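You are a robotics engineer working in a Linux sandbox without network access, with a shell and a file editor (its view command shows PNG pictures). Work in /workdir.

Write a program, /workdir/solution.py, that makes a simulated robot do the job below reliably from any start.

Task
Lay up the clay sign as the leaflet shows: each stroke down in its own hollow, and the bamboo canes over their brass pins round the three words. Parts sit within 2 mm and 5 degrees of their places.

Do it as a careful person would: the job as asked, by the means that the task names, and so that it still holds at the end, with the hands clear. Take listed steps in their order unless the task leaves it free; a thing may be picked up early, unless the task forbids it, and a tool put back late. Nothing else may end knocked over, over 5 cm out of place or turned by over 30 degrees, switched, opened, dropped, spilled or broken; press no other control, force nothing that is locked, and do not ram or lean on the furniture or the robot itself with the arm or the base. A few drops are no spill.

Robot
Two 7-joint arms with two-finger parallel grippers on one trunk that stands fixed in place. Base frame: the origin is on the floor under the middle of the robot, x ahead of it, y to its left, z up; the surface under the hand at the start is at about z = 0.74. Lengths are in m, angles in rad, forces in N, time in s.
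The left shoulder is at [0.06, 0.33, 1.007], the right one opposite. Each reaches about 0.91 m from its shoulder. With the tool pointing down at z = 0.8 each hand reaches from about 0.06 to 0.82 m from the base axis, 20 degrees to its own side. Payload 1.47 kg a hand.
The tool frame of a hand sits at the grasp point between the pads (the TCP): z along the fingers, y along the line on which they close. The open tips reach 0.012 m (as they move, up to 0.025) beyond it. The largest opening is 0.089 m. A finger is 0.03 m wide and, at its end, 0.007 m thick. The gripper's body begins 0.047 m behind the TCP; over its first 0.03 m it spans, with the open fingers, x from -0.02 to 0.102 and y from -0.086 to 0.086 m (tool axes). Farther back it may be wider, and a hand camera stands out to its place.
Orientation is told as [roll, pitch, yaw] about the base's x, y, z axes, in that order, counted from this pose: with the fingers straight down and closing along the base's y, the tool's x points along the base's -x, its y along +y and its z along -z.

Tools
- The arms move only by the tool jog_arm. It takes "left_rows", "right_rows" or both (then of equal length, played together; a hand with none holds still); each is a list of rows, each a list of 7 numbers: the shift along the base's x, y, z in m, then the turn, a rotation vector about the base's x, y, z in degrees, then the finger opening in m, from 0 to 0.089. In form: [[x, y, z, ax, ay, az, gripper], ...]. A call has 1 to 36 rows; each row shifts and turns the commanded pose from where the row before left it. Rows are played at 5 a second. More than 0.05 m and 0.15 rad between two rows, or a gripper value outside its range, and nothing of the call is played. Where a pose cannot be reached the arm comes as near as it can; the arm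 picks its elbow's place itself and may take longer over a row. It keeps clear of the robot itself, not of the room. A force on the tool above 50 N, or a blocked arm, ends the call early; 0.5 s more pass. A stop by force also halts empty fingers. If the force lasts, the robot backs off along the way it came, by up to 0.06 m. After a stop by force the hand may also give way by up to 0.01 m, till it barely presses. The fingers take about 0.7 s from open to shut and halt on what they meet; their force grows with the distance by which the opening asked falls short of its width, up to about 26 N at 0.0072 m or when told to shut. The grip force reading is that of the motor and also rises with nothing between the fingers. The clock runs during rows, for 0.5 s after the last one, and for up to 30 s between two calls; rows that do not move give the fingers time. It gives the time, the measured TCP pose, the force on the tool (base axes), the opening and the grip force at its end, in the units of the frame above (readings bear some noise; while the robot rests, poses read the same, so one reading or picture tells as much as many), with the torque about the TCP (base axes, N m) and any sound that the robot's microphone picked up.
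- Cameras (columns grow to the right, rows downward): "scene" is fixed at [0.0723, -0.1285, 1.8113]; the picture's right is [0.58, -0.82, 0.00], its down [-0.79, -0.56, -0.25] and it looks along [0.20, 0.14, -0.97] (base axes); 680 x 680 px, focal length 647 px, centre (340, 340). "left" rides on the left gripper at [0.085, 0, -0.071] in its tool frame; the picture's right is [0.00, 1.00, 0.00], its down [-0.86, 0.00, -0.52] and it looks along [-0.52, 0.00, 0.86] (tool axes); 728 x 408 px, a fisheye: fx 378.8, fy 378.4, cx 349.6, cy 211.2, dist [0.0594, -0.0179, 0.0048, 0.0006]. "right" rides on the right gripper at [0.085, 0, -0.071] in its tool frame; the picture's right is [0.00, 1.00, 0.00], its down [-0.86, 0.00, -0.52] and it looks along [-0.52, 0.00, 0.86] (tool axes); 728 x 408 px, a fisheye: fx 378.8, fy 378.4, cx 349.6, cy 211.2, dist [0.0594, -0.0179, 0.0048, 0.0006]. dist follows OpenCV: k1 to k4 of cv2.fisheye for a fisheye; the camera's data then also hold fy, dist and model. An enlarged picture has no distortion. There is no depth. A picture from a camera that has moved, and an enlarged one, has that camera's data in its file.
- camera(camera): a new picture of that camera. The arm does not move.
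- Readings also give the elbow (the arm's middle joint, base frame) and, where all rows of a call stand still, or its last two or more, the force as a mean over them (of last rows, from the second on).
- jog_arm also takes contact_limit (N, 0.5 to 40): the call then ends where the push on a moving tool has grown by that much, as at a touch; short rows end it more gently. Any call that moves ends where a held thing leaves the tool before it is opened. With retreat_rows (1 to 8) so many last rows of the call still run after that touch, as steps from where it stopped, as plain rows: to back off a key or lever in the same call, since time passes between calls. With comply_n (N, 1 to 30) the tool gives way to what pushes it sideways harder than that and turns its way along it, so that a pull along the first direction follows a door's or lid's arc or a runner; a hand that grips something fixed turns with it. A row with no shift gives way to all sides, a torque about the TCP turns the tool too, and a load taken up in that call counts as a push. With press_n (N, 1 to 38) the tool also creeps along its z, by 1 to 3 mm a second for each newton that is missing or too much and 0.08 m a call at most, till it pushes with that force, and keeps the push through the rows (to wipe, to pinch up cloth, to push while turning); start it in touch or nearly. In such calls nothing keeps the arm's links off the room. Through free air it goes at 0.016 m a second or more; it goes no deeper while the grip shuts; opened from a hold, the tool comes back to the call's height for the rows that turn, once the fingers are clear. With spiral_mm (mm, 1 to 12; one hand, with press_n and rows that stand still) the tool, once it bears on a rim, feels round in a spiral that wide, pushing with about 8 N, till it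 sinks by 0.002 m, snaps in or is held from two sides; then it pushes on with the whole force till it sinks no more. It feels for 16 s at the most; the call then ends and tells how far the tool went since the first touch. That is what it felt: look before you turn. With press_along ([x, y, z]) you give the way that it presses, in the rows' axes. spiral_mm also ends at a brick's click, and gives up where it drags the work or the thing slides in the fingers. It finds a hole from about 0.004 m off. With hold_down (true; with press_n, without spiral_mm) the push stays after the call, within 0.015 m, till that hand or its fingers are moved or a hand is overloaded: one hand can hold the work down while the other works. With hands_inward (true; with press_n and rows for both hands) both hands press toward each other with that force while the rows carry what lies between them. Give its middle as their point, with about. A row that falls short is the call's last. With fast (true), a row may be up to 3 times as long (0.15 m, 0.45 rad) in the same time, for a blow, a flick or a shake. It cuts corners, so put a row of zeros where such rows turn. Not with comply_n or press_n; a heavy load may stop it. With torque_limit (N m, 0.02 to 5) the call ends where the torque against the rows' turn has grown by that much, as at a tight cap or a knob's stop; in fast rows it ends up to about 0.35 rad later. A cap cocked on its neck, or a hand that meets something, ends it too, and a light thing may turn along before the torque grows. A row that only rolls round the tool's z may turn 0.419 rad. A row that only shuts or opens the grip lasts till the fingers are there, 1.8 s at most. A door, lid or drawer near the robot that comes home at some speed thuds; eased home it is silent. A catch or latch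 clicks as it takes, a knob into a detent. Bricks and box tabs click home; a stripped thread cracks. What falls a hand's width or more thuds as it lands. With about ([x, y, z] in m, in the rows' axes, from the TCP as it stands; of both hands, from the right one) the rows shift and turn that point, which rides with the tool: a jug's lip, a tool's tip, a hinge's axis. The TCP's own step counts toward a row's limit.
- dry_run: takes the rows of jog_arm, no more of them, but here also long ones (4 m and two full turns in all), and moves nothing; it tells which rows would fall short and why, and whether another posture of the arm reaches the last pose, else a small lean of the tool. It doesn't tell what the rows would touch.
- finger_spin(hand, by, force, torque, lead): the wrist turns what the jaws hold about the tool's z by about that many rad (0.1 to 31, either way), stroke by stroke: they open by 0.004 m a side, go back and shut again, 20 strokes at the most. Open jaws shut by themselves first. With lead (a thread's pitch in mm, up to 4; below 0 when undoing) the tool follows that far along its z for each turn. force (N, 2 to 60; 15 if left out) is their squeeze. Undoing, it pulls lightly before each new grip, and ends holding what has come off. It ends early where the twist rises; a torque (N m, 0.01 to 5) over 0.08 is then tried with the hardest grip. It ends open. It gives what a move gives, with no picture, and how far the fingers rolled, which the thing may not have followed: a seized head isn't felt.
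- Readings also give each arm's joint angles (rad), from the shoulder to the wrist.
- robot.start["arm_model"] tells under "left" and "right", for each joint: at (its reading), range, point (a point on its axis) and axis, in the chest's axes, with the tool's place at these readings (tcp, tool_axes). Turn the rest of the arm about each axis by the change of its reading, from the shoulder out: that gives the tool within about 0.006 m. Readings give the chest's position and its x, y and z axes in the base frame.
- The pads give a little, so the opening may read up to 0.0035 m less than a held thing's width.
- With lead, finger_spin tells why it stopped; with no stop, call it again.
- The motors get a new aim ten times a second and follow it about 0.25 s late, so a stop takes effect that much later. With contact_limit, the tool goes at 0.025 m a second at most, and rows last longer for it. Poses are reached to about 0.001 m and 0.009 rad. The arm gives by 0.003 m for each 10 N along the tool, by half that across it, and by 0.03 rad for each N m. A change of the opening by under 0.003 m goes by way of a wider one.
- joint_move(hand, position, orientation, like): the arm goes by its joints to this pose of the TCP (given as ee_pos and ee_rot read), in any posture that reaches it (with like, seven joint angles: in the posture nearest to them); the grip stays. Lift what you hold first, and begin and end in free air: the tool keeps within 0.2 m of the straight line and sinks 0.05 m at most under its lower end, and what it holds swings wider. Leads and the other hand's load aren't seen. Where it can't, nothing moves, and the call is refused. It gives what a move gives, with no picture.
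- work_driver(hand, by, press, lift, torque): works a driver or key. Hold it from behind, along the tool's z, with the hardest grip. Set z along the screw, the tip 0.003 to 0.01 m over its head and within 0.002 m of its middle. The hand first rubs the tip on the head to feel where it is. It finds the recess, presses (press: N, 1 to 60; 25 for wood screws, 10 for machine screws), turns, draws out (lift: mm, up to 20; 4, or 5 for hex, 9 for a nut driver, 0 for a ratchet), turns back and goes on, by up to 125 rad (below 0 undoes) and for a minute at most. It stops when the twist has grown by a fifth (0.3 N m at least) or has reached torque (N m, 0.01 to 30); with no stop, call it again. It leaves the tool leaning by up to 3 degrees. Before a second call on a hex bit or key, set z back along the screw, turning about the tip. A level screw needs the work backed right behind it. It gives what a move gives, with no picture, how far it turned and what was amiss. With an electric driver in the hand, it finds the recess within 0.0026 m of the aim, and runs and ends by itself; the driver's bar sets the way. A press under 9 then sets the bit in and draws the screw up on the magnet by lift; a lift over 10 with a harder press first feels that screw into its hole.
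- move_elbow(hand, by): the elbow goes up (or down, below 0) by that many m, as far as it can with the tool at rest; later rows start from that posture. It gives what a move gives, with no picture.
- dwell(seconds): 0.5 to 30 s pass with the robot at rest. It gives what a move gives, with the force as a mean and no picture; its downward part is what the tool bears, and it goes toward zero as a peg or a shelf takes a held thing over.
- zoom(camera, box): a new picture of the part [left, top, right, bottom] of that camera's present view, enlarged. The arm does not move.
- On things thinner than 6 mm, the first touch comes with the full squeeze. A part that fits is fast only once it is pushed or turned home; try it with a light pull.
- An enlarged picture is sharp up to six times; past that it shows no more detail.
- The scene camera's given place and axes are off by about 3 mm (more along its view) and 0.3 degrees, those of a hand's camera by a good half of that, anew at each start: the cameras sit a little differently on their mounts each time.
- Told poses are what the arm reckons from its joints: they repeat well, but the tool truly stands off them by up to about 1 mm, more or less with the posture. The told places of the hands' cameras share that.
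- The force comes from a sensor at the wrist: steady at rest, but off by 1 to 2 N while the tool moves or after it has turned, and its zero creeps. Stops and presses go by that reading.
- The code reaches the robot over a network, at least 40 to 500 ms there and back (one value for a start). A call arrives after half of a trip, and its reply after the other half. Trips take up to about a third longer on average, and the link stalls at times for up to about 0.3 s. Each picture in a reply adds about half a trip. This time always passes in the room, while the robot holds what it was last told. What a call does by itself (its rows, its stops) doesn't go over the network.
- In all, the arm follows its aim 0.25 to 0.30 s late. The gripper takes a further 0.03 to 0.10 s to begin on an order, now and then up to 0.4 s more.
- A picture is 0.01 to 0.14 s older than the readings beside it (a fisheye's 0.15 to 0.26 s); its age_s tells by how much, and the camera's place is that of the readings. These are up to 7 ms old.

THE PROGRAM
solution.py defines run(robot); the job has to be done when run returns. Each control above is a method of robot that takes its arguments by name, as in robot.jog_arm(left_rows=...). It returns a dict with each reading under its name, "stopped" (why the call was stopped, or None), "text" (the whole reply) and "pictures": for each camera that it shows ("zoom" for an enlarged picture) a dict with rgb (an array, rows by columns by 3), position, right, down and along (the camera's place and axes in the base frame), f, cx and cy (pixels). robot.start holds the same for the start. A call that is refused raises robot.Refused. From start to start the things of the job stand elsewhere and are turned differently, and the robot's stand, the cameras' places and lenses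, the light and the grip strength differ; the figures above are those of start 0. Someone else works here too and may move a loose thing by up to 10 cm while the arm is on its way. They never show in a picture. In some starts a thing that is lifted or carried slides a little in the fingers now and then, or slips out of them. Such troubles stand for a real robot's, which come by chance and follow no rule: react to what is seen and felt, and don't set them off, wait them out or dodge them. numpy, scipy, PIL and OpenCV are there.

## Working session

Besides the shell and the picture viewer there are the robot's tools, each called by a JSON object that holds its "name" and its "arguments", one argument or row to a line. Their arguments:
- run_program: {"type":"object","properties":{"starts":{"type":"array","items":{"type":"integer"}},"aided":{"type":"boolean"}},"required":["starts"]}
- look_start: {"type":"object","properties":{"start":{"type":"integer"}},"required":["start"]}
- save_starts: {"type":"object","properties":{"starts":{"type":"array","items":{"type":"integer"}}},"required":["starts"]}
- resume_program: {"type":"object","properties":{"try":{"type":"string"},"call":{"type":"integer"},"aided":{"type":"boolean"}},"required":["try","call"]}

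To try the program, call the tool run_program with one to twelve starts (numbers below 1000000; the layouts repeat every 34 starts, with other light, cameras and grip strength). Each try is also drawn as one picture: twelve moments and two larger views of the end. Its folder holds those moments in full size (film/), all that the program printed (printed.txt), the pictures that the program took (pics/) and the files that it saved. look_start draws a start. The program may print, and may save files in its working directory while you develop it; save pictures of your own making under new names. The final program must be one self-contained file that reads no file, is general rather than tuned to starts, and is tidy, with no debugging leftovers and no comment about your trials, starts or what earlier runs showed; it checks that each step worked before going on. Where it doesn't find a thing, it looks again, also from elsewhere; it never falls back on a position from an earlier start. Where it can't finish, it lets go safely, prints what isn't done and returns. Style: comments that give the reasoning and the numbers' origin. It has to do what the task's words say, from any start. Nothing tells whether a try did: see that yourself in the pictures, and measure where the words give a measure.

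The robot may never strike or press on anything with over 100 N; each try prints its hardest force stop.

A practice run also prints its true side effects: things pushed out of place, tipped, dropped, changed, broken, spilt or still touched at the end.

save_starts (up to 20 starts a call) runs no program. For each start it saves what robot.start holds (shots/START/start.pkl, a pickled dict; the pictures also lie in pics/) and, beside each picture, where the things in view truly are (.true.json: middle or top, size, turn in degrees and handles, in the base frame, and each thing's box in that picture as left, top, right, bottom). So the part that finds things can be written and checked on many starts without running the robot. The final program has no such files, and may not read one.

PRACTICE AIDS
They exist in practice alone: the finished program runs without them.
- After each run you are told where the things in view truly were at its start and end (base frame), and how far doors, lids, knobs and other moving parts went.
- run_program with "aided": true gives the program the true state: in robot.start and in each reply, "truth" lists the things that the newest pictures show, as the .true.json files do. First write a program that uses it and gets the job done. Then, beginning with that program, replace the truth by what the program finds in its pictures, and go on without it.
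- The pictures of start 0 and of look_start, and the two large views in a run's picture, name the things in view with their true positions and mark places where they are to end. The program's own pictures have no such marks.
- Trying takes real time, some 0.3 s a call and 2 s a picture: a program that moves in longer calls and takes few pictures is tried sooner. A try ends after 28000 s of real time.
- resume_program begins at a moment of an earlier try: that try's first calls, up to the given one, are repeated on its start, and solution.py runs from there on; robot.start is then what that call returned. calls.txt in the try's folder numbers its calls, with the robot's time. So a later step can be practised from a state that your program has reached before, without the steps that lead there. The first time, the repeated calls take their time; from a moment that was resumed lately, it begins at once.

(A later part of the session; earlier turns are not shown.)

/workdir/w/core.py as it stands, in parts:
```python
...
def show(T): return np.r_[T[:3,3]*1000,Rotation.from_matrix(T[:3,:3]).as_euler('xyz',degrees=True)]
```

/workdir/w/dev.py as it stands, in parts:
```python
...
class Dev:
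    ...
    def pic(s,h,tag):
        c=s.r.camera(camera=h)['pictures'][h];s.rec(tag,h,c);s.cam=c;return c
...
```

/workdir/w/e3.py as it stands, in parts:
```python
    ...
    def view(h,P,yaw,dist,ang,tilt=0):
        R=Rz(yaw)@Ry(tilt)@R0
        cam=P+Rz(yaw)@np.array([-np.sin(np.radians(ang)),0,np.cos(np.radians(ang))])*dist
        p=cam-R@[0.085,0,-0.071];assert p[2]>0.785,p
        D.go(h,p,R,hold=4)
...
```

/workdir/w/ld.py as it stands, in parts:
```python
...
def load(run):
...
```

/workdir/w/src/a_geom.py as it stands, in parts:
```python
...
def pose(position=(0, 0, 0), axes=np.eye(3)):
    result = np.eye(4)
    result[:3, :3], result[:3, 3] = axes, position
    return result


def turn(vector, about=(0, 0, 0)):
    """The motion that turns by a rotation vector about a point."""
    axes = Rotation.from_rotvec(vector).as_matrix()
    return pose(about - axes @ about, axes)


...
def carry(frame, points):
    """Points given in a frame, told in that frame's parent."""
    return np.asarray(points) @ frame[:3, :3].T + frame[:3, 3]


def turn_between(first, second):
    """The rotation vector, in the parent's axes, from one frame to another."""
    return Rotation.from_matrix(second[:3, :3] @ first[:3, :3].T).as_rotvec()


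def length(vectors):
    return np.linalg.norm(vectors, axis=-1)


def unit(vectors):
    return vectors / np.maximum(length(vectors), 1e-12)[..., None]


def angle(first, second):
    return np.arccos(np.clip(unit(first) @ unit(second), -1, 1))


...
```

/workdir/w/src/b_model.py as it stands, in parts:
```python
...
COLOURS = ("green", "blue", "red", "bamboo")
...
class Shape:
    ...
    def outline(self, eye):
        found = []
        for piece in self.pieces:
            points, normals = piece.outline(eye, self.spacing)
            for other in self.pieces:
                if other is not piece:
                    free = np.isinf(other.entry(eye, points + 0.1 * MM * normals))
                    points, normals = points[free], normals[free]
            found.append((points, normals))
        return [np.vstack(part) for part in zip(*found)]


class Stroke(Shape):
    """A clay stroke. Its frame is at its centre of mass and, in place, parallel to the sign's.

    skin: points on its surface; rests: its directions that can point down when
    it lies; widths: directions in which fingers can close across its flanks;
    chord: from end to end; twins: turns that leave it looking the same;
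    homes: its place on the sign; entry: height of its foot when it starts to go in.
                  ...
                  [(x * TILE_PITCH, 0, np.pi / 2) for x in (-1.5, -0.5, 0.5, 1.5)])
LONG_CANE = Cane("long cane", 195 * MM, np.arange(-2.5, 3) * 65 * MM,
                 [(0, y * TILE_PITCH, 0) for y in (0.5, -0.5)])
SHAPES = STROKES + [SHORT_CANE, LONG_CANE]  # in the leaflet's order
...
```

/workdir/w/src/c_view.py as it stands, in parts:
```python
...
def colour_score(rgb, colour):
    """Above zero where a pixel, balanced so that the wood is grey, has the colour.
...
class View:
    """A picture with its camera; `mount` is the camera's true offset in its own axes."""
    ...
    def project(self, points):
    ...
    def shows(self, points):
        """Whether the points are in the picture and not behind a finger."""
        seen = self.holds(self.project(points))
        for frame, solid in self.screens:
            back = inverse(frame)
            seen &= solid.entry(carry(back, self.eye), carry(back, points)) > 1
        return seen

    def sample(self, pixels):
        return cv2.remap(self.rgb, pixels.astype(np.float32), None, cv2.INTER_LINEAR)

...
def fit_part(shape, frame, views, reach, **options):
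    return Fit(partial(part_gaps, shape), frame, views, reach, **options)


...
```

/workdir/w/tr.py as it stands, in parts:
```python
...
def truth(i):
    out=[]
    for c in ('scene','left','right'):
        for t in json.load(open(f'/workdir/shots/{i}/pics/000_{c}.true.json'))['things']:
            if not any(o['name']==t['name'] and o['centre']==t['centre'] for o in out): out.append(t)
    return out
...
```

```bash
cd /workdir; cat w/src/c_view.py; cat w/core.py w/ld.py w/dev.py w/tr.py w/cat.py
```

```text
# ---------------------------------------------------------------------------
# Pictures
# ---------------------------------------------------------------------------

def colour_score(rgb, colour):
    """Above zero where a pixel, balanced so that the wood is grey, has the colour.

    Ratios of the channels are used because they hold in shadow too. Each limit
    lies halfway between the backgrounds and the palest sheen of the colour.
    """
    red, green, blue = np.moveaxis(np.log(rgb + 4), -1, 0)
    warm, cool = red - green, blue - green
    if colour == "red":
        return warm - 0.28
    if colour == "green":
        return np.minimum(-warm - 0.22, 0.42 - cool)
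    if colour == "blue":
        return cool - 0.45
    if colour == "bamboo":
        return np.minimum(-cool - 1.3 * warm - 0.17, warm + 0.25)
    return np.log(70) - green  # the black fingers


# Channel weights that are near zero on the backgrounds and, being linear, have
# their steepest slope exactly on a blurred edge.
CONTRAST = {"red": (1, -1, 0), "green": (-1, 1, 0), "blue": (0, -1, 1),
            "bamboo": (-0.5, 1.5, -1), "black": (0, -1, 0)}


class View:
    """A picture with its camera; `mount` is the camera's true offset in its own axes."""

    def __init__(self, picture, mount=(0, 0, 0), wood=(1, 1, 1)):
        told = np.array([picture[axis] for axis in ("right", "down", "along")]).T
        self.pose = pose(picture["position"], Rotation.from_matrix(told).as_matrix()) @ pose(mount)
        self.rgb = picture["rgb"] / np.float32(wood)
        self.size = np.array(self.rgb.shape[1::-1])
        self.focal = np.array([picture["f"], picture.get("fy", picture["f"])])
        self.centre = np.array([picture["cx"], picture["cy"]]) - 0.5  # to array indices
        self.bend = picture.get("dist") if picture.get("model") == "fisheye" else None
        self.screens = []  # (pose, solid) of the fingers in front of this camera

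    @property
    def eye(self):
        return self.pose[:3, 3]

    def project(self, points):
        local = carry(inverse(self.pose), points)
        if self.bend is None:
            scale = 1 / np.maximum(local[..., 2], 1e-6)
        else:
            radius = np.maximum(length(local[..., :2]), 1e-9)
            slant = np.arctan2(radius, local[..., 2])
            scale = slant * np.polyval([*self.bend[::-1], 1], slant ** 2) / radius
        return local[..., :2] * scale[..., None] * self.focal + self.centre

    def holds(self, pixels):
        return ((pixels >= 1) & (pixels <= self.size - 2)).all(-1)

    def shows(self, points):
        """Whether the points are in the picture and not behind a finger."""
        seen = self.holds(self.project(points))
        for frame, solid in self.screens:
            back = inverse(frame)
            seen &= solid.entry(carry(back, self.eye), carry(back, points)) > 1
        return seen

    def sample(self, pixels):
        return cv2.remap(self.rgb, pixels.astype(np.float32), None, cv2.INTER_LINEAR)

    def profiles(self, points, normals, reach):
        """Colours along the normals to `reach` either way, but 5 pixels at least.

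        Returns the offsets in metres, the colours, and which lie in the picture.
        """
        pixels = self.project(points)
        slope = (self.project(points + 0.1 * MM * normals) - pixels) / (0.1 * MM)
        offsets = np.maximum(reach, 5 / length(slope))[:, None] * np.linspace(-1, 1, 41)
        grid = pixels[:, None] + offsets[..., None] * slope[:, None]
        return offsets, self.sample(grid), self.holds(grid)


def peak_offset(offsets, values, near, span):
    """The offset of each row's highest value within `span` samples of `near`."""
    rows, columns = np.arange(len(values)), np.arange(values.shape[1])
    best = np.where(abs(columns - near[:, None]) <= span, values, -np.inf).argmax(1)
    best = np.clip(best, 1, values.shape[1] - 2)
    before, top, after = (values[rows, best + shift] for shift in (-1, 0, 1))
    between = 0.5 * (after - before) / np.maximum(2 * top - before - after, 1e-6)
    return offsets[rows, best] + np.clip(between, -1, 1) * (offsets[:, 1] - offsets[:, 0])


def falling(values):
    return -gaussian_filter1d(values, 1.2, axis=1, order=1, mode="nearest")


def outline_gaps(shape, frame, view, reach):
    """A shape's outline points and normals, and how far out the picture has each.

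    The gap is NaN where no edge is within reach.
    """
    eye = carry(inverse(frame), view.eye)
    points, normals = shape.outline(eye)
    points, normals = carry(frame, points), normals @ frame[:3, :3].T
    seen = view.shows(points)
    points, normals = points[seen], normals[seen]
    if not seen.any():
        return points, normals, np.zeros(0)
    offsets, rgb, valid = view.profiles(points, normals, reach)
    inside = gaussian_filter1d(colour_score(rgb, shape.colour), 1, axis=1) > 0
    leaves = inside[:, :-1] & ~inside[:, 1:] & valid[:, :-1] & np.roll(valid, -2, 1)[:, :-1]
    nearest = np.where(leaves, abs(offsets[:, :-1]), np.inf).argmin(1)
    gaps = peak_offset(offsets, falling(rgb @ CONTRAST[shape.colour]), nearest, 3)
    return points, normals, np.where(leaves.any(1), gaps, np.nan)


def ring_gaps(shape, frame, view, reach):
    """The same for the middles of a cane's dark rings, which fix it lengthwise."""
    points, outward = carry(frame, shape.rings[0]), shape.rings[1] @ frame[:3, :3].T
    sight = unit(points - view.eye)
    seen = view.shows(points) & ((sight * outward).sum(1) < -0.35)
    points = points[seen]
    normals = unit(np.cross(np.cross(outward[seen], frame[:3, 0]), sight[seen]))
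    if not seen.any():
        return points, normals, np.zeros(0)
    offsets, rgb, valid = view.profiles(points, normals, max(reach, 1 * MM) + 1.5 * MM)
    tint = rgb @ CONTRAST[shape.colour]
    plain = np.minimum(tint[:, :3].mean(1), tint[:, -3:].mean(1))[:, None]
    dark = np.clip(0.65 * plain - tint, 0, 0.25 * abs(plain))
    good = valid.all(1) & (dark.max(1) > 0.1 * abs(plain[:, 0]))
    gaps = (dark * offsets).sum(1) / np.maximum(dark.sum(1), 1e-9)
    return points[good], normals[good], gaps[good]


def part_gaps(shape, frame, view, reach):
    found = outline_gaps(shape, frame, view, reach)
    if shape.rings is None:
        return found
    return [np.concatenate(both) for both in zip(found, ring_gaps(shape, frame, view, reach))]


def rim_gaps(rims, frame, view, reach):
    """The same for the rims of the sign's white tiles and of their hollows."""
    points, outward = carry(frame, rims[0]), rims[1] @ frame[:3, :3].T
    seen = view.shows(points)
    points, outward = points[seen], outward[seen]
    normals = unit(np.cross(np.cross(outward, frame[:3, 2]), points - view.eye))
    normals *= np.sign((normals * outward).sum(1))[:, None]
    if not seen.any():
        return points, normals, np.zeros(0)
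    offsets, rgb, valid = view.profiles(points, normals, reach)
    grey = rgb.mean(2)
    drop = falling(grey)
    # Where a rim's wall shows there are two steps down; the rim is the first.
    strong = (drop > 0.5 * drop.max(1, keepdims=True)) & (drop >= np.roll(drop, -1, 1))
    first = strong.argmax(1)
    rows = np.arange(len(first))
    white, beyond = rgb[rows, np.maximum(first - 6, 0)], rgb[rows, np.minimum(first + 6, 40)]
    good = (first > 1) & (first < 39) & (beyond.mean(1) < 0.88 * white.mean(1))
    free = valid.all(1)
    for colour in COLOURS:  # a part in front of the rim says nothing about it
        free &= (colour_score(white, colour) < 0) & (colour_score(beyond, colour) < 0)
    gaps = np.where(good, peak_offset(offsets, drop, first, 1), np.nan)
    return points[free], normals[free], gaps[free]


class Fit:
    """A pose brought to agree with the edges in some views.

    gaps_of(frame, view, reach) measures the edges. The search narrows from
    `reach` to half a millimetre. `spread` (m, rad) is how far the pose may be
    from `prior`, and `slack` how far the earlier cameras may be off the last.
    """

    def __init__(self, gaps_of, frame, views, reach, spread=(0.02, 0.3), slack=0.0, prior=None):
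        prior = frame if prior is None else prior
        shifts = np.zeros((len(views), 3))
        weights = np.r_[np.broadcast_to(spread[0], 3), np.broadcast_to(spread[1], 3),
                        [slack + 1e-6] * (shifts.size - 3), [1e-6] * 3] ** -2.0
        reaches = [reach]
        while reaches[-1] > 0.5 * MM:
            reaches.append(max(0.65 * reaches[-1], 0.5 * MM))
        for reach in [reach] + reaches + reaches[-1:]:
            rows, gaps, grain = [], [], []
            for index, view in enumerate(views):
                shifted = pose(shifts[index]) @ frame
                points, normals, gap = gaps_of(shifted, view, reach)
                row = np.zeros((len(gap), len(weights)))
                row[:, :6] = np.c_[normals, np.cross(points - shifted[:3, 3], normals)]
                row[:, 6 + 3 * index:9 + 3 * index] = normals
                rows.append(row)
                gaps.append(gap)
                # An edge is good to a third of a pixel, and the models to 0.03 mm.
                grain.append(0.03 * MM + 0.3 * length(points - view.eye) / view.focal[0])
            rows, gaps, grain = np.vstack(rows), np.concatenate(gaps), np.concatenate(grain)
            off = np.r_[frame[:3, 3] - prior[:3, 3], turn_between(prior, frame), shifts.ravel()]
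            step = self.solve(rows, gaps, grain, (reach - 0.5 * MM) / 3, weights, off)
            frame = pose(step[:3]) @ turn(step[3:6], frame[:3, 3]) @ frame
            shifts += step[6:].reshape(-1, 3)
        misses = np.nan_to_num(abs(gaps - rows @ step) / grain, nan=np.inf)
        self.pose = frame
        self.count = len(gaps)
        self.agreement = np.mean(misses < 3) if self.count >= 12 else 0.0
        self.misfit = np.mean(np.minimum(misses, 6) ** 2) if self.count >= 12 else 36.0

    @staticmethod
    def solve(rows, gaps, grain, tolerance, weights, off):
        """One robust least-squares step. Some eight neighbouring points err alike."""
        found = np.isfinite(gaps)
        rows, gaps, grain = rows[found], gaps[found], grain[found]
        step = np.zeros(len(weights))
        for widen in (6, 3, 1.5, 1):
            miss = (gaps - rows @ step) / (widen * (2 * grain + tolerance))
            trust = 1 / (8 * (grain + tolerance / 4) ** 2 * (1 + miss ** 2) ** 2)
            step = np.linalg.solve(rows.T * trust @ rows + np.diag(weights),
                                   rows.T @ (trust * gaps) - weights * off)
        return step


def fit_part(shape, frame, views, reach, **options):
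    return Fit(partial(part_gaps, shape), frame, views, reach, **options)


def fit_sign(frame, views, reach, **options):
    return Fit(partial(rim_gaps, RIMS), frame, views, reach, **options)

import glob
for f in sorted(glob.glob('/workdir/w/src/*.py')): exec(compile(open(f).read(),f,'exec'))
np.set_printoptions(suppress=True,linewidth=200,precision=2)
from ld import load,mont
def show(T): return np.r_[T[:3,3]*1000,Rotation.from_matrix(T[:3,:3]).as_euler('xyz',degrees=True)]
import pickle,glob,cv2,numpy as np,json
def load(run):
    L=pickle.load(open(f'/workdir/runs/{run}/log.pkl','rb'))
    F=sorted(f for f in glob.glob(f'/workdir/runs/{run}/pics/*.png') if not f.split('/')[-1].startswith('000'))
    F.sort(key=lambda f:int(f.split('/')[-1].split('_')[0]));it=iter(F)
    for l in L:
        for f in it:
            j=json.load(open(f[:-3]+'json'))
            if np.allclose(j['position'],l['pic']['position'],atol=1e-6) and j['cx']==l['pic']['cx'] and j['age_s']==l['pic']['age_s']: break
        l['file']=f;l['pic']['rgb']=cv2.imread(f)[:,:,::-1].copy()
    return L
def mont(ims,n,s=1.0,name='m',labels=None):
    ims=[cv2.resize(np.ascontiguousarray(i),None,fx=s,fy=s,interpolation=cv2.INTER_AREA if s<1 else cv2.INTER_CUBIC) for i in ims]
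    ims=[np.dstack([i]*3) if i.ndim==2 else i for i in ims]
    if labels:
        for i,f in zip(ims,labels): cv2.putText(i,str(f),(3,14),0,0.45,(255,0,255),1)
    H=max(i.shape[0] for i in ims);W=max(i.shape[1] for i in ims)
    ims=[cv2.copyMakeBorder(i,0,H-i.shape[0],0,W-i.shape[1],0) for i in ims]
    while len(ims)%n: ims.append(ims[0]*0)
    cv2.imwrite(f'/workdir/w/{name}.png',np.vstack([np.hstack(ims[i:i+n]) for i in range(0,len(ims),n)])[:,:,::-1])
import numpy as np, time, pickle, cv2
from scipy.spatial.transform import Rotation as Rot
R0=np.diag([-1.,1,-1])
def Rz(a): return Rot.from_euler('z',a,degrees=True).as_matrix()
def Ry(a): return Rot.from_euler('y',a,degrees=True).as_matrix()
def Rx(a): return Rot.from_euler('x',a,degrees=True).as_matrix()
def proj(c,P):
    q=(np.atleast_2d(P)-c['position'])@np.array([c['right'],c['down'],c['along']]).T
    if c.get('model')=='fisheye':
        r=np.hypot(q[:,0],q[:,1]);th=np.arctan2(r,q[:,2]);k=c['dist']
        d=th*(1+k[0]*th**2+k[1]*th**4+k[2]*th**6+k[3]*th**8)/np.maximum(r,1e-12)
    else: d=1/q[:,2]
    return np.c_[c['f']*q[:,0]*d+c['cx'],c.get('fy',c['f'])*q[:,1]*d+c['cy']]
class Dev:
    def __init__(s,robot):
        s.r=robot;s.last=robot.start;s.g={h:min(0.089,s.last[h+'_gripper_width']) for h in('left','right')};s.log=[]
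    def pose(s,h):
        return np.array(s.last[h+'_ee_pos']),Rot.from_euler('xyz',s.last[h+'_ee_rot']).as_matrix()@R0
    def go(s,h,p=None,R=None,g=None,step=0.04,hold=0,**kw):
        p0,Ra=s.pose(h)
        d=np.zeros(3) if p is None else np.array(p)-p0
        w=np.zeros(3) if R is None else Rot.from_matrix(R@Ra.T).as_rotvec(degrees=True)
        if g is not None: s.g[h]=g
        n=int(max(1,np.ceil(np.linalg.norm(d)/step),np.ceil(np.linalg.norm(w)/8)))
        s.last=s.r.jog_arm(**{h+'_rows':[[*(d/n),*(w/n),s.g[h]]]*n+[[0]*6+[s.g[h]]]*hold},**kw)
        if s.last['stopped']: print('STOP',s.last['stopped'])
        return s.last
    def rec(s,tag,h,pic):
        s.log.append(dict(tag=tag,hand=h,pic=pic,read={k:v for k,v in s.last.items() if k not in('pictures','text')}))
    def pic(s,h,tag):
        c=s.r.camera(camera=h)['pictures'][h];s.rec(tag,h,c);s.cam=c;return c
    def zoom(s,h,tag,box):
        c=s.r.zoom(camera=h,box=[float(b) for b in box])['pictures']['zoom'];s.rec(tag,h,c);return c
    def zoomat(s,h,tag,P,rad):
        c=s.cam;u=proj(c,P)[0];r=max(60,rad/np.linalg.norm(P-c['position'])*c['f'])
        H,W=c['rgb'].shape[:2]
        try: return s.zoom(h,tag,[max(0,u[0]-r),max(0,u[1]-r),min(W,u[0]+r),min(H,u[1]+r)])
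        except s.r.Refused as e: print('refused',tag,e)
    def save(s,name='log.pkl'):
        for l in s.log:
            l['pic']=dict(l['pic']);l['pic']['rgb']=None
        pickle.dump(s.log,open(name,'wb'))
import json,glob,numpy as np,pickle
def truth(i):
    out=[]
    for c in ('scene','left','right'):
        for t in json.load(open(f'/workdir/shots/{i}/pics/000_{c}.true.json'))['things']:
            if not any(o['name']==t['name'] and o['centre']==t['centre'] for o in out): out.append(t)
    return out
if __name__=='__main__':
  names=set()
  for i in list(range(36))+[68,69]:
    T=truth(i)
    d=pickle.load(open(f'shots/{i}/start.pkl','rb'))
    s=[t for t in T if 'sign' in t['name']][0]
    print(i,len(T),s['centre'],s['yaw'],s['size'],'tilts',[(t['name'][:-7],t['tilt']) for t in T if t['tilt']>0], d['left_ee_pos'], d['chest position'])
    for t in T: names.add((t['name'],tuple(t['size'])))
  for n in sorted(names): print(n)
import cv2,numpy as np,sys
# cat.py ncols scale files...
n=int(sys.argv[1]);s=float(sys.argv[2])
ims=[cv2.imread(f) for f in sys.argv[3:]]
ims=[cv2.resize(i,None,fx=s,fy=s,interpolation=cv2.INTER_AREA if s<1 else cv2.INTER_CUBIC) for i in ims]
for i,f in zip(ims,sys.argv[3:]): cv2.putText(i,f.split('/')[-1][:-4],(3,14),0,0.45,(255,0,255),1)
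H=max(i.shape[0] for i in ims);W=max(i.shape[1] for i in ims)
ims=[cv2.copyMakeBorder(i,0,H-i.shape[0],0,W-i.shape[1],0) for i in ims]
while len(ims)%n: ims.append(ims[0]*0)
cv2.imwrite('/workdir/w/m.png',np.vstack([np.hstack(ims[i:i+n]) for i in range(0,len(ims),n)]))
```

View /workdir/start0/pics/000_scene.png

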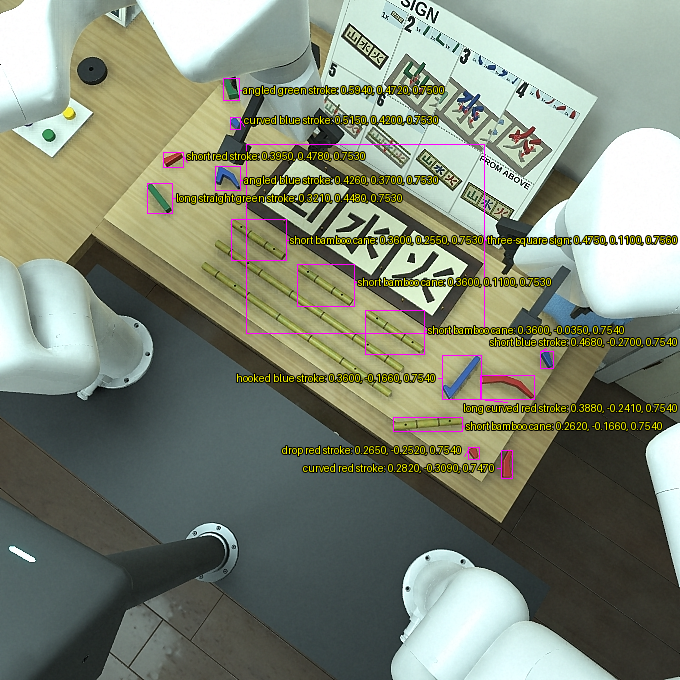

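```bash
cd /workdir/w; python - <<'E'
import re
s=open('src/b_model.py').read()
s=s.replace('195 * MM, np.arange(-2.5, 3) * 65 * MM','196 * MM, np.arange(-2.5, 3) * 66 * MM')
open('src/b_model.py','w').write(s)
s=open('src/c_view.py').read()
s=s.replace('''        self.centre = np.array([picture["cx"], picture["cy"]]) - 0.5  # to array indices
        self.bend = picture.get("dist") if picture.get("model") == "fisheye" else None
''','''        self.bend = picture.get("dist") if picture.get("model") == "fisheye" else None
        self.centre = np.array([picture["cx"], picture["cy"]]) - 0.5  # to array indices
''')
open('src/c_view.py','w').write(s)
E
cat e2.py; echo ------; cat e3.py; echo -----; cat g10.py | head -60; python -c "
from core import *
L=load('004_start15')
for i,l in enumerate(L): print(i,l['tag'],l['hand'],l['pic']['rgb'].shape, end=' | ')
from tr import truth
print(truth(15)[:3])
"
```

```text
def run(robot):
    np.set_printoptions(suppress=True,linewidth=200,precision=2)
    D=Dev(robot);h='left'
    D.go('right',[0.35,-0.35,1.05])
    cp,cR=D.pose(h)
    def jog(rows,tag,**kw):
        nonlocal cp,cR
        for r in rows: cp=cp+np.array(r[:3])/1000;cR=Rot.from_rotvec(r[3:6],degrees=True).as_matrix()@cR
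        t=D.last['time']
        D.last=robot.jog_arm(left_rows=[[*(np.array(r[:3])/1000),*r[3:],0.02] for r in rows],**kw)
        p,R=D.pose(h);s=f"{tag:12s} {(p-cp)*1000} {Rot.from_matrix(R@cR.T).as_rotvec()*1000}"
        D.last=robot.dwell(seconds=0.5);p,R=D.pose(h)
        print(s,'|',(p-cp)*1000,Rot.from_matrix(R@cR.T).as_rotvec()*1000,round(D.last['time']-t,1))
    d=(np.array([0.5,0.15,0.85])-cp)*100
    jog([[*d,0,0,8]]*10,'big')
    for i in range(6): jog([[0.25,0,0,0,0,0]],'x.25')
    for i in range(6): jog([[0,0,0,0,0,0.1]],'yaw.1')
    for i in range(4): jog([[0,0,-1,0,0,0]],'z1')
    for i in range(3): jog([[0,0,-2,0,0,0]],'z2')
    for i in range(3): jog([[0,0,4,0,0,0]],'z4')
    for i in range(3): jog([[0,0,-0.5,0,0,0]]*8,'z.5x8')
    for i in range(4): jog([[0.2,0,3,0,0,0],[0,0,-3,0,0,0]],'x.2 bob')
    for i in range(4): jog([[0,-0.2,3,0,0,0.1],[0,0,-3,0,0,0]],'y.2 bob')
    for i in range(4): jog([[0,0.2,3,0,0,-0.1],[0,0,-3,0,0,0]],'y.2 bob')
    jog([[20,0,0,0,0,8]]*5,'big');jog([[-20,0,0,0,0,-8]]*5,'big');jog([[0,20,0,0,0,0]]*5,'big');jog([[0,-20,0,0,0,0]]*5,'big')
    for i in range(3): jog([[0,0,-2,0,0,0]]*4,'contact',contact_limit=3)
    print(D.last['text'])
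    print(robot.dry_run(left_rows=[[0.4,0,-0.05,0,0,0,0.05]])['text'])
    print(robot.dry_run(left_rows=[[0,0,0,0,0,170,0.05]]*2)['text'])
    print(robot.dry_run(left_rows=[[-0.15,-0.5,0.2,0,0,0,0.05]])['text'])
------
def run(robot):
    D=Dev(robot);T=robot.start['truth']
    S=np.array(T[0]['centre'])
    D.go('right',[0.35,-0.35,1.05])
    def view(h,P,yaw,dist,ang,tilt=0):
        R=Rz(yaw)@Ry(tilt)@R0
        cam=P+Rz(yaw)@np.array([-np.sin(np.radians(ang)),0,np.cos(np.radians(ang))])*dist
        p=cam-R@[0.085,0,-0.071];assert p[2]>0.785,p
        D.go(h,p,R,hold=4)
    def shot(h,tag,P,rad,*a):
        view(h,P,*a);D.pic(h,tag);D.zoomat(h,tag,P,rad)
    for a in [(0,0.22,0,25),(0,0.22,50,-20),(80,0.22,25,0),(160,0.22,20,0),(80,0.2,0,25)]:
        shot('left','tile1',S+[0,.126,0],0.08,*a)
    for k in(0.189,0.063): shot('left','pin',S+[-0.036,k,0.005],0.02,0,0.14,65,-45)
    D.go('left',[0.4,0.4,0.95],R0)
    t=[t for t in T if t['name']=='short red stroke'][0];P=np.array(t['centre'])
    for a in [(60,0.15,0,25),(60,0.15,45,-20),(150,0.15,45,-20),(240,0.15,45,-20),(150,0.2,10,0)]: shot('left','side',P,0.025,*a)
    t=[t for t in T if t['name']=='long straight green stroke'][0];P=np.array(t['centre'])
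    for a in [(150,0.15,45,-20),(90,0.15,0,25),(90,0.16,70,-50),(50,0.15,45,-20)]: shot('left','green',P,0.04,*a)
    D.go('left',[0.4,0.4,0.95],Rz(50)@R0)
    t=[t for t in T if 'cane' in t['name'] and abs(t['centre'][1]-0.21)<0.02][0];P=np.array(t['centre'])
    for a in [(0,0.15,0,25),(0,0.16,65,-45),(45,0.16,45,-20),(90,0.16,45,-20),(90,0.18,68,-48)]: shot('left','cane',P,0.06,*a)
    D.zoomat('left','caneend',P-[0,0.056,0],0.01)
    D.go('left',[0.45,0.3,0.92],R0,g=0.02)
    t=[t for t in T if 'cane' in t['name'] and t['tilt']==90][0];P=np.array(t['centre'])
    for a in [(0,0.15,0,25),(-90,0.16,45,-20),(-170,0.16,50,-25)]: shot('right','caneside',P,0.06,*a)
    D.zoomat('right','canehole',P-[0,0.036,0],0.01)
    D.go('right',[0.45,-0.15,0.95],Rz(-90)@R0)
    D.go('right',[0.45,-0.15,0.95],R0)
    r=robot.joint_move(hand='right',position=[0.45,-0.05,0.97],orientation=[0,-1.0,1.57]);D.last=r;print(r['right_joint angles'],r['right_ee_rot'])
    for y in (0,90):
        D.go('left',R=Rz(y)@R0,hold=3);D.pic('right','grip');D.zoomat('right','grip',np.array([0.45,0.3,1.02]),0.16)
    D.save()
-----
from core import *
import pickle
from tr import truth
for i,px in((3,[(168,408),(50,165),(275,124),(358,305)]),(2,[(172,352),(66,133),None,(372,235)]),(1,[(172,340),(92,198),(331,65),(378,214)]),(5,[(172,402),(29,240),(188,110),(278,240)])):
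    c=pickle.load(open(f'../shots/{i}/start.pkl','rb'))['pictures']['scene'];s=np.array(truth(i)[0]['centre']);s[2]=0.74
    ray=lambda u:c['along']+c['right']*(u[0]-340)/c['f']+c['down']*(u[1]-340)/c['f']
    hit=lambda u,k,v:c['position']+ray(u)*(v-c['position'][k])/ray(u)[k]
    a=hit(px[0],2,0.742);b=hit(px[3],2,0.742)
    print(i,(a-s)*1000,(b-s)*1000,(hit(px[1],1,a[1])-s)*1000,px[2] and (hit(px[2],1,b[1])-s)*1000)
# foot heights
import collections
for i in range(34):
    T=truth(i);s=np.array(T[0]['centre']);P=np.array([t['centre'] for t in T])-s
    if i==0: lo,hi=P.min(0),P.max(0)
    lo=np.minimum(lo,P.min(0));hi=np.maximum(hi,P.max(0))
    for t in T[1:]:
        p=t['centre'];r=min(np.hypot(p[0]-.06,p[1]-.33),np.hypot(p[0]-.06,p[1]+.33))
        if r<0.185 or r>0.69: print(i,t['name'],p,round(r,3),t['tilt'])
print(lo,hi)
0 sign left (408, 728, 3) | 1 tile-1 left (728, 728, 3) | 2 tile0 left (728, 728, 3) | 3 tile1 left (728, 728, 3) | 4 sign left (408, 728, 3) | 5 tile-1 left (728, 728, 3) | 6 tile0 left (728, 728, 3) | 7 tile1 left (728, 728, 3) | 8 sign left (408, 728, 3) | 9 tile-1 left (728, 728, 3) | 10 tile0 left (728, 728, 3) | 11 tile1 left (728, 728, 3) | 12 sign left (408, 728, 3) | 13 tile-1 left (728, 728, 3) | 14 tile0 left (728, 728, 3) | 15 tile1 left (728, 728, 3) | 16 sign left (408, 728, 3) | 17 tile-1 left (728, 728, 3) | 18 tile0 left (728, 728, 3) | 19 tile1 left (728, 728, 3) | 20 near-1 left (408, 728, 3) | 21 tile-1 left (728, 728, 3) | 22 near0 left (408, 728, 3) | 23 tile0 left (728, 728, 3) | 24 near1 left (408, 728, 3) | 25 tile1 left (728, 728, 3) | 26 finger left (408, 728, 3) | 27 fingerz left (728, 728, 3) | 28 finger left (408, 728, 3) | 29 fingerz left (728, 728, 3) | 30 finger left (408, 728, 3) | 31 fingerz left (728, 728, 3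) | 32 finger left (408, 728, 3) | 33 fingerz left (728, 728, 3) | 34 finger left (408, 728, 3) | 35 fingerz left (728, 728, 3) | 36 finger left (408, 728, 3) | 37 fingerz left (728, 728, 3) | 38 long straight green stroke left (408, 728, 3) | 39 long straight green stroke left (728, 728, 3) | 40 long straight green stroke left (408, 728, 3) | 41 long straight green stroke left (728, 728, 3) | 42 angled green stroke left (408, 728, 3) | 43 angled green stroke left (728, 728, 3) | 44 angled green stroke left (408, 728, 3) | 45 angled green stroke left (728, 728, 3) | 46 short straight green stroke left (408, 728, 3) | 47 short straight green stroke left (728, 728, 3) | 48 short straight green stroke left (408, 728, 3) | 49 short straight green stroke left (728, 728, 3) | 50 angled blue stroke left (408, 728, 3) | 51 angled blue stroke left (728, 728, 3) | 52 angled blue stroke left (408, 728, 3) | 53 angled blue stroke left (728, 728, 3) | 54 curved blue stroke left (408, 728, 3) | 55 curved blue stroke left (728, 728, 3) | 56 curved blue stroke left (408, 728, 3) | 57 curved blue stroke left (728, 728, 3) | 58 short red stroke left (408, 728, 3) | 59 short red stroke left (728, 728, 3) | 60 short red stroke left (408, 728, 3) | 61 short red stroke left (728, 728, 3) | 62 short bamboo cane left (408, 728, 3) | 63 short bamboo cane left (728, 728, 3) | 64 short bamboo cane left (408, 728, 3) | 65 short bamboo cane left (728, 728, 3) | 66 short bamboo cane left (408, 728, 3) | 67 short bamboo cane left (728, 728, 3) | 68 short bamboo cane left (408, 728, 3) | 69 short bamboo cane left (728, 728, 3) | 70 long left (408, 728, 3) | 71 long left (728, 728, 3) | 72 long left (408, 728, 3) | 73 long left (728, 728, 3) | 74 long left (408, 728, 3) | 75 long left (728, 728, 3) | 76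 long left (408, 728, 3) | 77 long left (728, 728, 3) | 78 long left (408, 728, 3) | 79 long left (728, 728, 3) | 80 hooked blue stroke right (408, 728, 3) | 81 hooked blue stroke right (728, 728, 3) | 82 hooked blue stroke right (408, 728, 3) | 83 hooked blue stroke right (728, 728, 3) | 84 short blue stroke right (408, 728, 3) | 85 short blue stroke right (728, 728, 3) | 86 short blue stroke right (408, 728, 3) | 87 short blue stroke right (728, 728, 3) | 88 drop red stroke right (408, 728, 3) | 89 drop red stroke right (728, 728, 3) | 90 drop red stroke right (408, 728, 3) | 91 drop red stroke right (728, 728, 3) | 92 long curved red stroke right (408, 728, 3) | 93 long curved red stroke right (728, 728, 3) | 94 long curved red stroke right (408, 728, 3) | 95 long curved red stroke right (728, 728, 3) | 96 curved red stroke right (408, 728, 3) | 97 curved red stroke right (728, 728, 3) | 98 curved red stroke right (408, 728, 3) | 99 curved red stroke right (728, 728, 3) | 100 short bamboo cane right (408, 728, 3) | 101 short bamboo cane right (728, 728, 3) | 102 short bamboo cane right (408, 728, 3) | 103 short bamboo cane right (728, 728, 3) | 104 short bamboo cane right (408, 728, 3) | 105 short bamboo cane right (728, 728, 3) | 106 short bamboo cane right (408, 728, 3) | 107 short bamboo cane right (728, 728, 3) | [{'name': 'three-square sign', 'centre': [0.475, 0.11, 0.756], 'size': [0.406, 0.154, 0.019], 'yaw': -90.0, 'tilt': 0, 'foot_top_z': [0.746, 0.766], 'box': [266, 157, 500, 347]}, {'name': 'long straight green stroke', 'centre': [0.405, 0.42, 0.753], 'size': [0.011, 0.062, 0.014], 'yaw': 170.0, 'tilt': 0, 'foot_top_z': [0.746, 0.76], 'box': [203, 154, 233, 184]}, {'name': 'angled green stroke', 'centre': [0.347, 0.364, 0.753], 'size': [0.062, 0.05, 0.014],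 'yaw': 105.0, 'tilt': 0, 'foot_top_z': [0.746, 0.76], 'box': [209, 194, 246, 234]}]
```

```bash
cd /workdir/w; cat > src/d_find.py <<'E'

# ---------------------------------------------------------------------------
# Finding things without knowing where they are
# ---------------------------------------------------------------------------

class Chart:
    """A view redrawn as a map of the level plane through `middle`: x across, y down."""

    def __init__(self, view, middle, half, step):
        self.eye, self.step = view.eye, step
        self.corner = middle - np.r_[np.broadcast_to(half, 2), 0]
        columns, rows = np.rint(2 * (middle - self.corner)[:2] / step).astype(int) + 1
        points = self.corner + step * np.dstack(np.meshgrid(range(columns), range(rows), [0]))
        self.rgb = view.sample(view.project(points))
        self.seen = view.shows(points.reshape(-1, 3)).reshape(rows, columns)

    def place(self, cell):
        return self.corner + self.step * np.r_[cell, 0]

    def shadow(self, shape, frame):
        """The convex polygons, in cells, that a shape covers as seen from the eye."""
        polygons = []
        for piece in shape.pieces:
            sight = carry(frame, piece.points) - self.eye
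            hits = self.eye + sight * (self.corner[2] - self.eye[2]) / sight[:, 2:]
            polygons.append(cv2.convexHull(np.float32((hits - self.corner)[:, :2] / self.step)))
        return polygons

    def coloured(self, colour):
        return self.seen & (colour_score(cv2.GaussianBlur(self.rgb, (3, 3), 0), colour) > 0)


def fill(polygons, size, corner=0):
    mask = np.zeros(size, np.uint8)
    for polygon in polygons:
        cv2.fillConvexPoly(mask, np.int32(16 * (polygon - corner)), 1, shift=4)
    return mask


def stencil(polygons):
    """The smallest mask that holds the polygons, and its corner."""
    cells = np.vstack(polygons)[:, 0]
    corner = np.floor(cells.min(0)) - 1
    return fill(polygons, (cells.max(0) - corner + 3).astype(int)[::-1], corner), corner


def edge_headings(mask):
    """The headings of a mask's straight edges, longest first."""
    contours, _ = cv2.findContours(np.uint8(mask), cv2.RETR_EXTERNAL, cv2.CHAIN_APPROX_NONE)
    polygons = [cv2.approxPolyDP(contour, 2, True)[:, 0] for contour in contours]
    edges = np.vstack([np.roll(polygon, 1, 0) - polygon for polygon in polygons])
    headings = []
    for x, y in edges[np.argsort(-length(edges))]:
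        if all(abs(np.sin(np.arctan2(y, x) - other)) > 0.07 for other in headings):
            headings.append(np.arctan2(y, x))
    return headings


def lying(rest):
    """The turn that brings a shape's direction `rest` to point down."""
    axis = np.cross(rest, -Z)
    return turn(angle(rest, -Z) * (unit(axis) if axis.any() else X))


def guesses(chart, patch, colour):
    """(shape, pose) of the ways in which a part could cover a coloured patch, best first.

    Only those turns are tried that lay the part's longest edge along an edge of the patch.
    """
    votes = np.float32(patch) - (chart.seen & ~chart.coloured(colour))
    middle = pose(chart.place(np.argwhere(patch).mean(0)[::-1]))
    headings = edge_headings(patch)[:4]
    found = []
    for shape in (shape for shape in SHAPES if shape.colour == colour):
        for rest in map(lying, shape.rests):
            plan = [cv2.convexHull(np.float32(carry(rest, piece.points)[:, :2] / (0.5 * MM)))
                    for piece in shape.pieces]
            yaws = np.array(headings) - edge_headings(stencil(plan)[0])[0]
            for yaw in np.r_[yaws, yaws + np.pi]:
                frame = middle @ turn(yaw * Z) @ rest
                mask, corner = stencil(chart.shadow(shape, frame))
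                if np.less(mask.shape, votes.shape).all():
                    scores = cv2.matchTemplate(votes, np.float32(mask), cv2.TM_CCORR)
                    _, score, _, cell = cv2.minMaxLoc(scores)
                    shift = chart.place(cell) - chart.place(corner)
                    found.append((score, shape, pose(shift) @ frame))
    found.sort(key=lambda guess: -guess[0])
    distinct = []
    for score, shape, frame in found:
        if score > 0.75 * found[0][0] and not any(
                shape is other and shape.apart(frame, place)[1] < 12 * DEG
                for other, place in distinct):
            distinct.append((shape, frame))
    return distinct
E
python - <<'E'
s=open('/workdir/w/src/b_model.py').read()
s=s.replace('''        return [np.vstack(part) for part in zip(*found)]


class Stroke''','''        return [np.vstack(part) for part in zip(*found)]

    def apart(self, first, second):
        """The distance and the angle between two poses, look-alike turns apart."""
        return (length(first[:3, 3] - second[:3, 3]),
                min(length(turn_between(first @ twin, second)) for twin in self.twins))


class Stroke''')
open('/workdir/w/src/b_model.py','w').write(s)
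E
cat > t1.py <<'E'
from core import *
from tr import truth
import time,sys
def wood_of(pic):
    rgb=pic['rgb'].reshape(-1,3).astype(float);m=(rgb[:,0]>rgb[:,2]*1.15)&(rgb[:,1]>70)
    w=np.median(rgb[m],0);return w/w[1]
def centre_of(v,z):
    d=v.pose[:3,:3]@np.r_[(v.size/2-v.centre)/v.focal,1];return v.eye+d*(z-v.eye[2])/d[2]
for run,idx in (('004_start15',[i for i in range(39,108,2)]),('007_start24',[15,17,19,21,23,25,27,33,35,37,39,44,46,48])):
  L=load(run)
  for i in idx:
    l=L[i];w=wood_of(L[i-1]['pic']);v=View(l['pic'],wood=w);tag=l['tag']
    col=[c for c in COLOURS if c in tag];col=col[0] if col else 'red' if tag=='side' else 'bamboo'
    t=time.time()
    ch=Chart(v,centre_of(v,0.751),0.25 if tag=='long' else 0.08,0.7*MM if col!='bamboo' else MM)
    n,lab,st,cen=cv2.connectedComponentsWithStats(np.uint8(ch.coloured(col)))
    k=1+np.argmax(st[1:,4]/(20+length(cen[1:]-np.array(lab.shape[::-1])/2)))
    G=guesses(ch,lab==k,col);t1=time.time()-t
    R=[(s,fit_part(s,f,[v],3*MM,spread=((.02,.02,.005),.3))) for s,f in G[:6]]
    o=np.argsort([r.misfit for s,r in R])
    print(i,tag[:18].ljust(18),len(G),f'{t1:.2f} {time.time()-t-t1:.2f}',' | '.join(f'{j} {R[j][0].name[:11]} {R[j][1].agreement:.2f} {R[j][1].misfit:.1f} t{angle(R[j][1].pose[:3,2],Z)/DEG:.0f}' for j in o[:3]),show(R[o[0]][1].pose).round(1))
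E
python t1.py
```

```text
39 long straight gree 4 0.11 0.06 1 short green 0.91 3.3 t179 | 2 angled gree 0.64 12.6 t91 | 0 long green  0.49 18.1 t5 [401.4 412.  750.7 179.5   0.5 170.3]
41 long straight gree 4 0.09 0.07 0 long green  0.98 1.0 t179 | 1 long green  0.86 5.1 t111 | 2 short green 0.83 5.9 t170 [402.9 418.5 752.1 179.5   0.6 170.8]
43 angled green strok 1 0.11 0.02 0 angled gree 0.59 14.9 t1 [356.6 355.4 753.1  -0.4  -0.9 105.4]
45 angled green strok 1 0.11 0.02 0 angled gree 0.82 5.6 t1 [357.6 355.6 752.   -0.9  -0.6 105.9]
47 short straight gre 5 0.09 0.09 1 long green  0.92 3.1 t1 | 0 short green 0.92 3.2 t23 | 2 angled gree 0.75 9.0 t16 [464.9 402.8 749.6   0.3  -0.8 -92.1]
49 short straight gre 3 0.08 0.04 0 short green 0.92 3.0 t1 | 1 long green  0.84 6.7 t3 | 2 angled gree 0.69 11.4 t19 [471.4 402.7 751.8  -1.2  -0.6  88. ]
51 angled blue stroke 1 0.14 0.03 0 angled blue 0.84 6.0 t2 [ 280.   481.2  753.5   -1.5   -0.8 -141.3]
53 angled blue stroke 3 0.15 0.06 0 angled blue 0.91 3.6 t0 | 2 angled blue 0.47 17.3 t79 | 1 angled blue 0.45 17.8 t79 [ 280.7  481.3  752.1    0.3   -0.2 -141.2]
55 curved blue stroke 1 0.12 0.01 0 curved blue 0.98 1.6 t12 [612.7 390.4 747.4   8.   -9.2  51.2]
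57 curved blue stroke 11 0.13 0.08 2 curved blue 0.62 14.2 t1 | 0 short blue  0.48 17.8 t175 | 3 short blue  0.47 18.7 t174 [612.3 389.2 747.3   1.3   0.7  51.5]
59 short red stroke   1 0.15 0.01 0 short red s 1.00 0.3 t2 [ 246.9  353.1  754.2    1.2    0.9 -143.2]
61 short red stroke   8 0.16 0.07 0 short red s 1.00 0.4 t0 | 1 short red s 0.88 4.3 t107 | 3 short red s 0.85 5.5 t66 [ 246.4  353.2  753.6   -0.1    0.2 -143. ]
63 short bamboo cane  3 0.01 0.04 0 short cane 0.83 5.6 t6 | 1 short cane 0.79 7.1 t107 | 2 short cane 0.79 7.6 t75 [312.6 247.  761.7   6.4   0.5  90.1]
65 short bamboo cane  3 0.02 0.06 0 short cane 0.96 1.4 t1 | 1 short cane 0.93 3.0 t72 | 2 short cane 0.81 5.6 t70 [357.9 253.7 753.   -0.8  -0.  -90. ]
67 short bamboo cane  3 0.01 0.05 0 short cane 0.81 6.5 t7 | 2 short cane 0.80 6.5 t108 | 1 short cane 0.78 6.8 t82 [313.  109.9 762.8   6.9   0.1  90. ]
69 short bamboo cane  3 0.02 0.05 0 short cane 0.97 1.3 t1 | 1 short cane 0.92 2.9 t72 | 2 short cane 0.83 5.2 t68 [357.6 108.6 753.1  -0.8   0.1 -90. ]
71 long               3 0.14 0.04 0 short cane 0.93 2.0 t4 | 1 short cane 0.49 18.1 t86 | 2 short cane 0.05 34.1 t90 [310.2 -28.3 750.4   3.8  -0.   89.9]
73 long               6 0.13 0.10 0 long cane 0.96 1.3 t4 | 1 short cane 0.92 2.8 t2 | 5 short cane 0.52 17.3 t83 [310.1   7.8 751.2  -4.1   0.4  90. ]
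75 long               4 0.16 0.07 1 long cane 0.96 1.2 t4 | 2 short cane 0.51 17.7 t89 | 0 short cane 0.49 18.4 t3 [310.6 144.2 751.3   3.6   0.4  90. ]
77 long               4 0.15 0.05 1 long cane 0.97 1.4 t2 | 0 short cane 0.88 4.2 t1 | 3 short cane 0.51 17.7 t87 [310.5 178.5 754.1  -1.8  -0.  -90.1]
79 long               3 0.13 0.04 0 short cane 0.95 1.7 t3 | 2 short cane 0.52 16.5 t100 | 1 short cane 0.50 18.1 t85 [310.4 253.3 751.3   3.2  -1.4  89.9]
81 hooked blue stroke 4 0.11 0.06 0 hooked blue 0.92 2.8 t4 | 1 hooked blue 0.70 10.0 t177 | 2 hooked blue 0.71 10.6 t19 [ 394.6 -232.2  756.1    0.1   -4.4  -19.3]
83 hooked blue stroke 8 0.13 0.10 0 hooked blue 0.78 7.7 t2 | 1 hooked blue 0.71 10.0 t168 | 3 hooked blue 0.70 10.4 t10 [ 395.7 -231.3  753.9   -0.7    2.1  -19.7]
85 short blue stroke  1 0.13 0.01 0 short blue  0.98 1.7 t6 [ 240.9 -104.7  755.5   -2.7    5.4  -78.7]
87 short blue stroke  7 0.11 0.06 0 short blue  1.00 0.3 t0 | 1 short blue  1.00 0.4 t0 | 5 short blue  0.65 12.5 t102 [ 240.6 -104.9  756.2    0.1   -0.4  -78.8]
89 drop red stroke    12 0.13 0.05 0 drop red st 1.00 0.1 t3 | 1 drop red st 1.00 0.3 t177 | 2 drop red st 0.49 15.6 t121 [ 273.5 -179.2  755.9    0.4    2.9 -142.6]
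91 drop red stroke    14 0.15 0.08 4 drop red st 0.88 5.5 t1 | 0 drop red st 0.85 5.6 t179 | 3 drop red st 0.63 11.6 t19 [ 272.5 -179.1  756.6    1.2    0.2 -142.9]
93 long curved red st 2 0.14 0.05 0 long red st 0.97 1.5 t4 | 1 long red st 0.32 23.6 t165 [ 449.5 -231.8  756.8   -2.3   -3.5  178.2]
95 long curved red st 2 0.14 0.04 0 long red st 1.00 0.4 t0 | 1 long red st 0.44 18.7 t166 [ 449.5 -231.7  756.2    0.1   -0.1  178.1]
97 curved red stroke  1 0.12 0.01 0 curved red  1.00 0.2 t1 [ 423.8 -132.   756.3    1.2    0.4   57.1]
99 curved red stroke  3 0.12 0.03 0 curved red  0.98 1.0 t1 | 1 short red s 0.54 15.2 t19 | 2 short red s 0.48 18.3 t86 [ 423.4 -132.   755.3   -0.2   -1.2   57.3]
101 short bamboo cane  3 0.01 0.04 1 short cane 0.85 5.8 t80 | 0 short cane 0.84 5.8 t2 | 2 short cane 0.80 6.9 t108 [311.9 -27.2 752.7 -79.9   0.   90.1]
103 short bamboo cane  3 0.02 0.04 0 short cane 0.97 1.1 t0 | 1 short cane 0.91 3.2 t71 | 2 short cane 0.83 5.2 t70 [359.1 -34.9 755.7  -0.3  -0.  -90. ]
105 short bamboo cane  3 0.02 0.04 0 short cane 0.86 5.1 t7 | 1 short cane 0.55 16.4 t77 | 2 short cane 0.40 21.1 t74 [ 263.6 -287.1  755.9   -6.6    0.1   41.1]
107 short bamboo cane  3 0.02 0.04 0 short cane 0.89 3.4 t1 | 1 short cane 0.83 5.1 t72 | 2 short cane 0.76 6.7 t123 [ 263.4 -287.2  755.6   -1.5    0.  -138.9]
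15 side               19 0.10 0.11 1 short red s 1.00 0.8 t90 | 0 short red s 0.98 1.3 t88 | 3 long red st 0.83 6.6 t88 [ 392.9  624.9  741.8  -89.7  -35.1 -180. ]
17 side               11 0.24 0.09 2 short red s 1.00 1.1 t92 | 0 short red s 0.83 5.6 t158 | 3 short red s 0.53 15.0 t131 [397.7 626.  743.3 -93.2 -55.8   2.2]
19 side               14 0.18 0.08 1 short red s 1.00 0.8 t90 | 0 short red s 0.63 12.7 t167 | 3 drop red st 0.54 16.7 t145 [398.7 624.3 743.2  90.1  44.4   0.5]
21 side               9 0.17 0.08 2 short red s 0.99 1.1 t89 | 0 short red s 0.98 1.3 t89 | 1 short red s 0.68 11.6 t8 [400.8 625.3 743.8 -88.7 -54.8  -1. ]
23 side               6 0.16 0.09 1 short red s 0.95 2.3 t88 | 0 short red s 0.95 2.3 t95 | 2 short red s 0.51 16.9 t159 [395.5 624.1 740.6 -87.4 -42.7 179.1]
25 green              4 0.11 0.05 0 long green  0.73 10.0 t179 | 1 short green 0.70 10.5 t174 | 3 short green 0.59 14.7 t67 [381.3 552.2 750.7 179.7   0.8 -89.4]
27 green              2 0.07 0.02 1 short green 0.89 4.0 t179 | 0 long green  0.50 18.0 t5 [374.2 551.7 747.9 179.9  -1.   90.4]
33 cane               3 0.02 0.05 0 short cane 0.85 5.3 t9 | 2 short cane 0.81 6.4 t110 | 1 short cane 0.79 6.7 t74 [364.7 215.8 762.4   9.1  -0.7  90. ]
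35 cane               3 0.03 0.05 1 short cane 0.94 1.9 t3 | 2 short cane 0.90 3.9 t116 | 0 short cane 0.87 4.5 t69 [411.  211.4 751.3  -3.5  -0.3 -89.9]
37 cane               3 0.02 0.05 0 short cane 0.96 1.7 t1 | 1 short cane 0.89 3.7 t71 | 2 short cane 0.77 7.4 t69 [408.8 211.3 751.1  -0.8  -0.2 -89.9]
39 cane               3 0.02 0.05 0 short cane 0.88 3.9 t1 | 1 short cane 0.51 17.7 t88 | 2 short cane 0.48 18.1 t90 [408.3 210.1 751.1  -0.6   0.1  90.2]
44 caneside           3 0.02 0.05 0 short cane 0.77 8.5 t9 | 2 short cane 0.66 11.4 t85 | 1 short cane 0.48 18.2 t90 [ 259.5 -123.9  762.1    8.8    0.7   82.1]
46 caneside           3 0.02 0.05 1 short cane 0.87 3.9 t85 | 0 short cane 0.78 7.0 t103 | 2 short cane 0.70 9.3 t35 [263.9 -92.9 744.1 -84.7   0.3  82.1]
48 caneside           3 0.02 0.05 0 short cane 0.76 8.4 t10 | 2 short cane 0.74 8.5 t95 | 1 short cane 0.75 9.0 t82 [262.  -91.3 744.7 -10.1   0.3  82.5]
```

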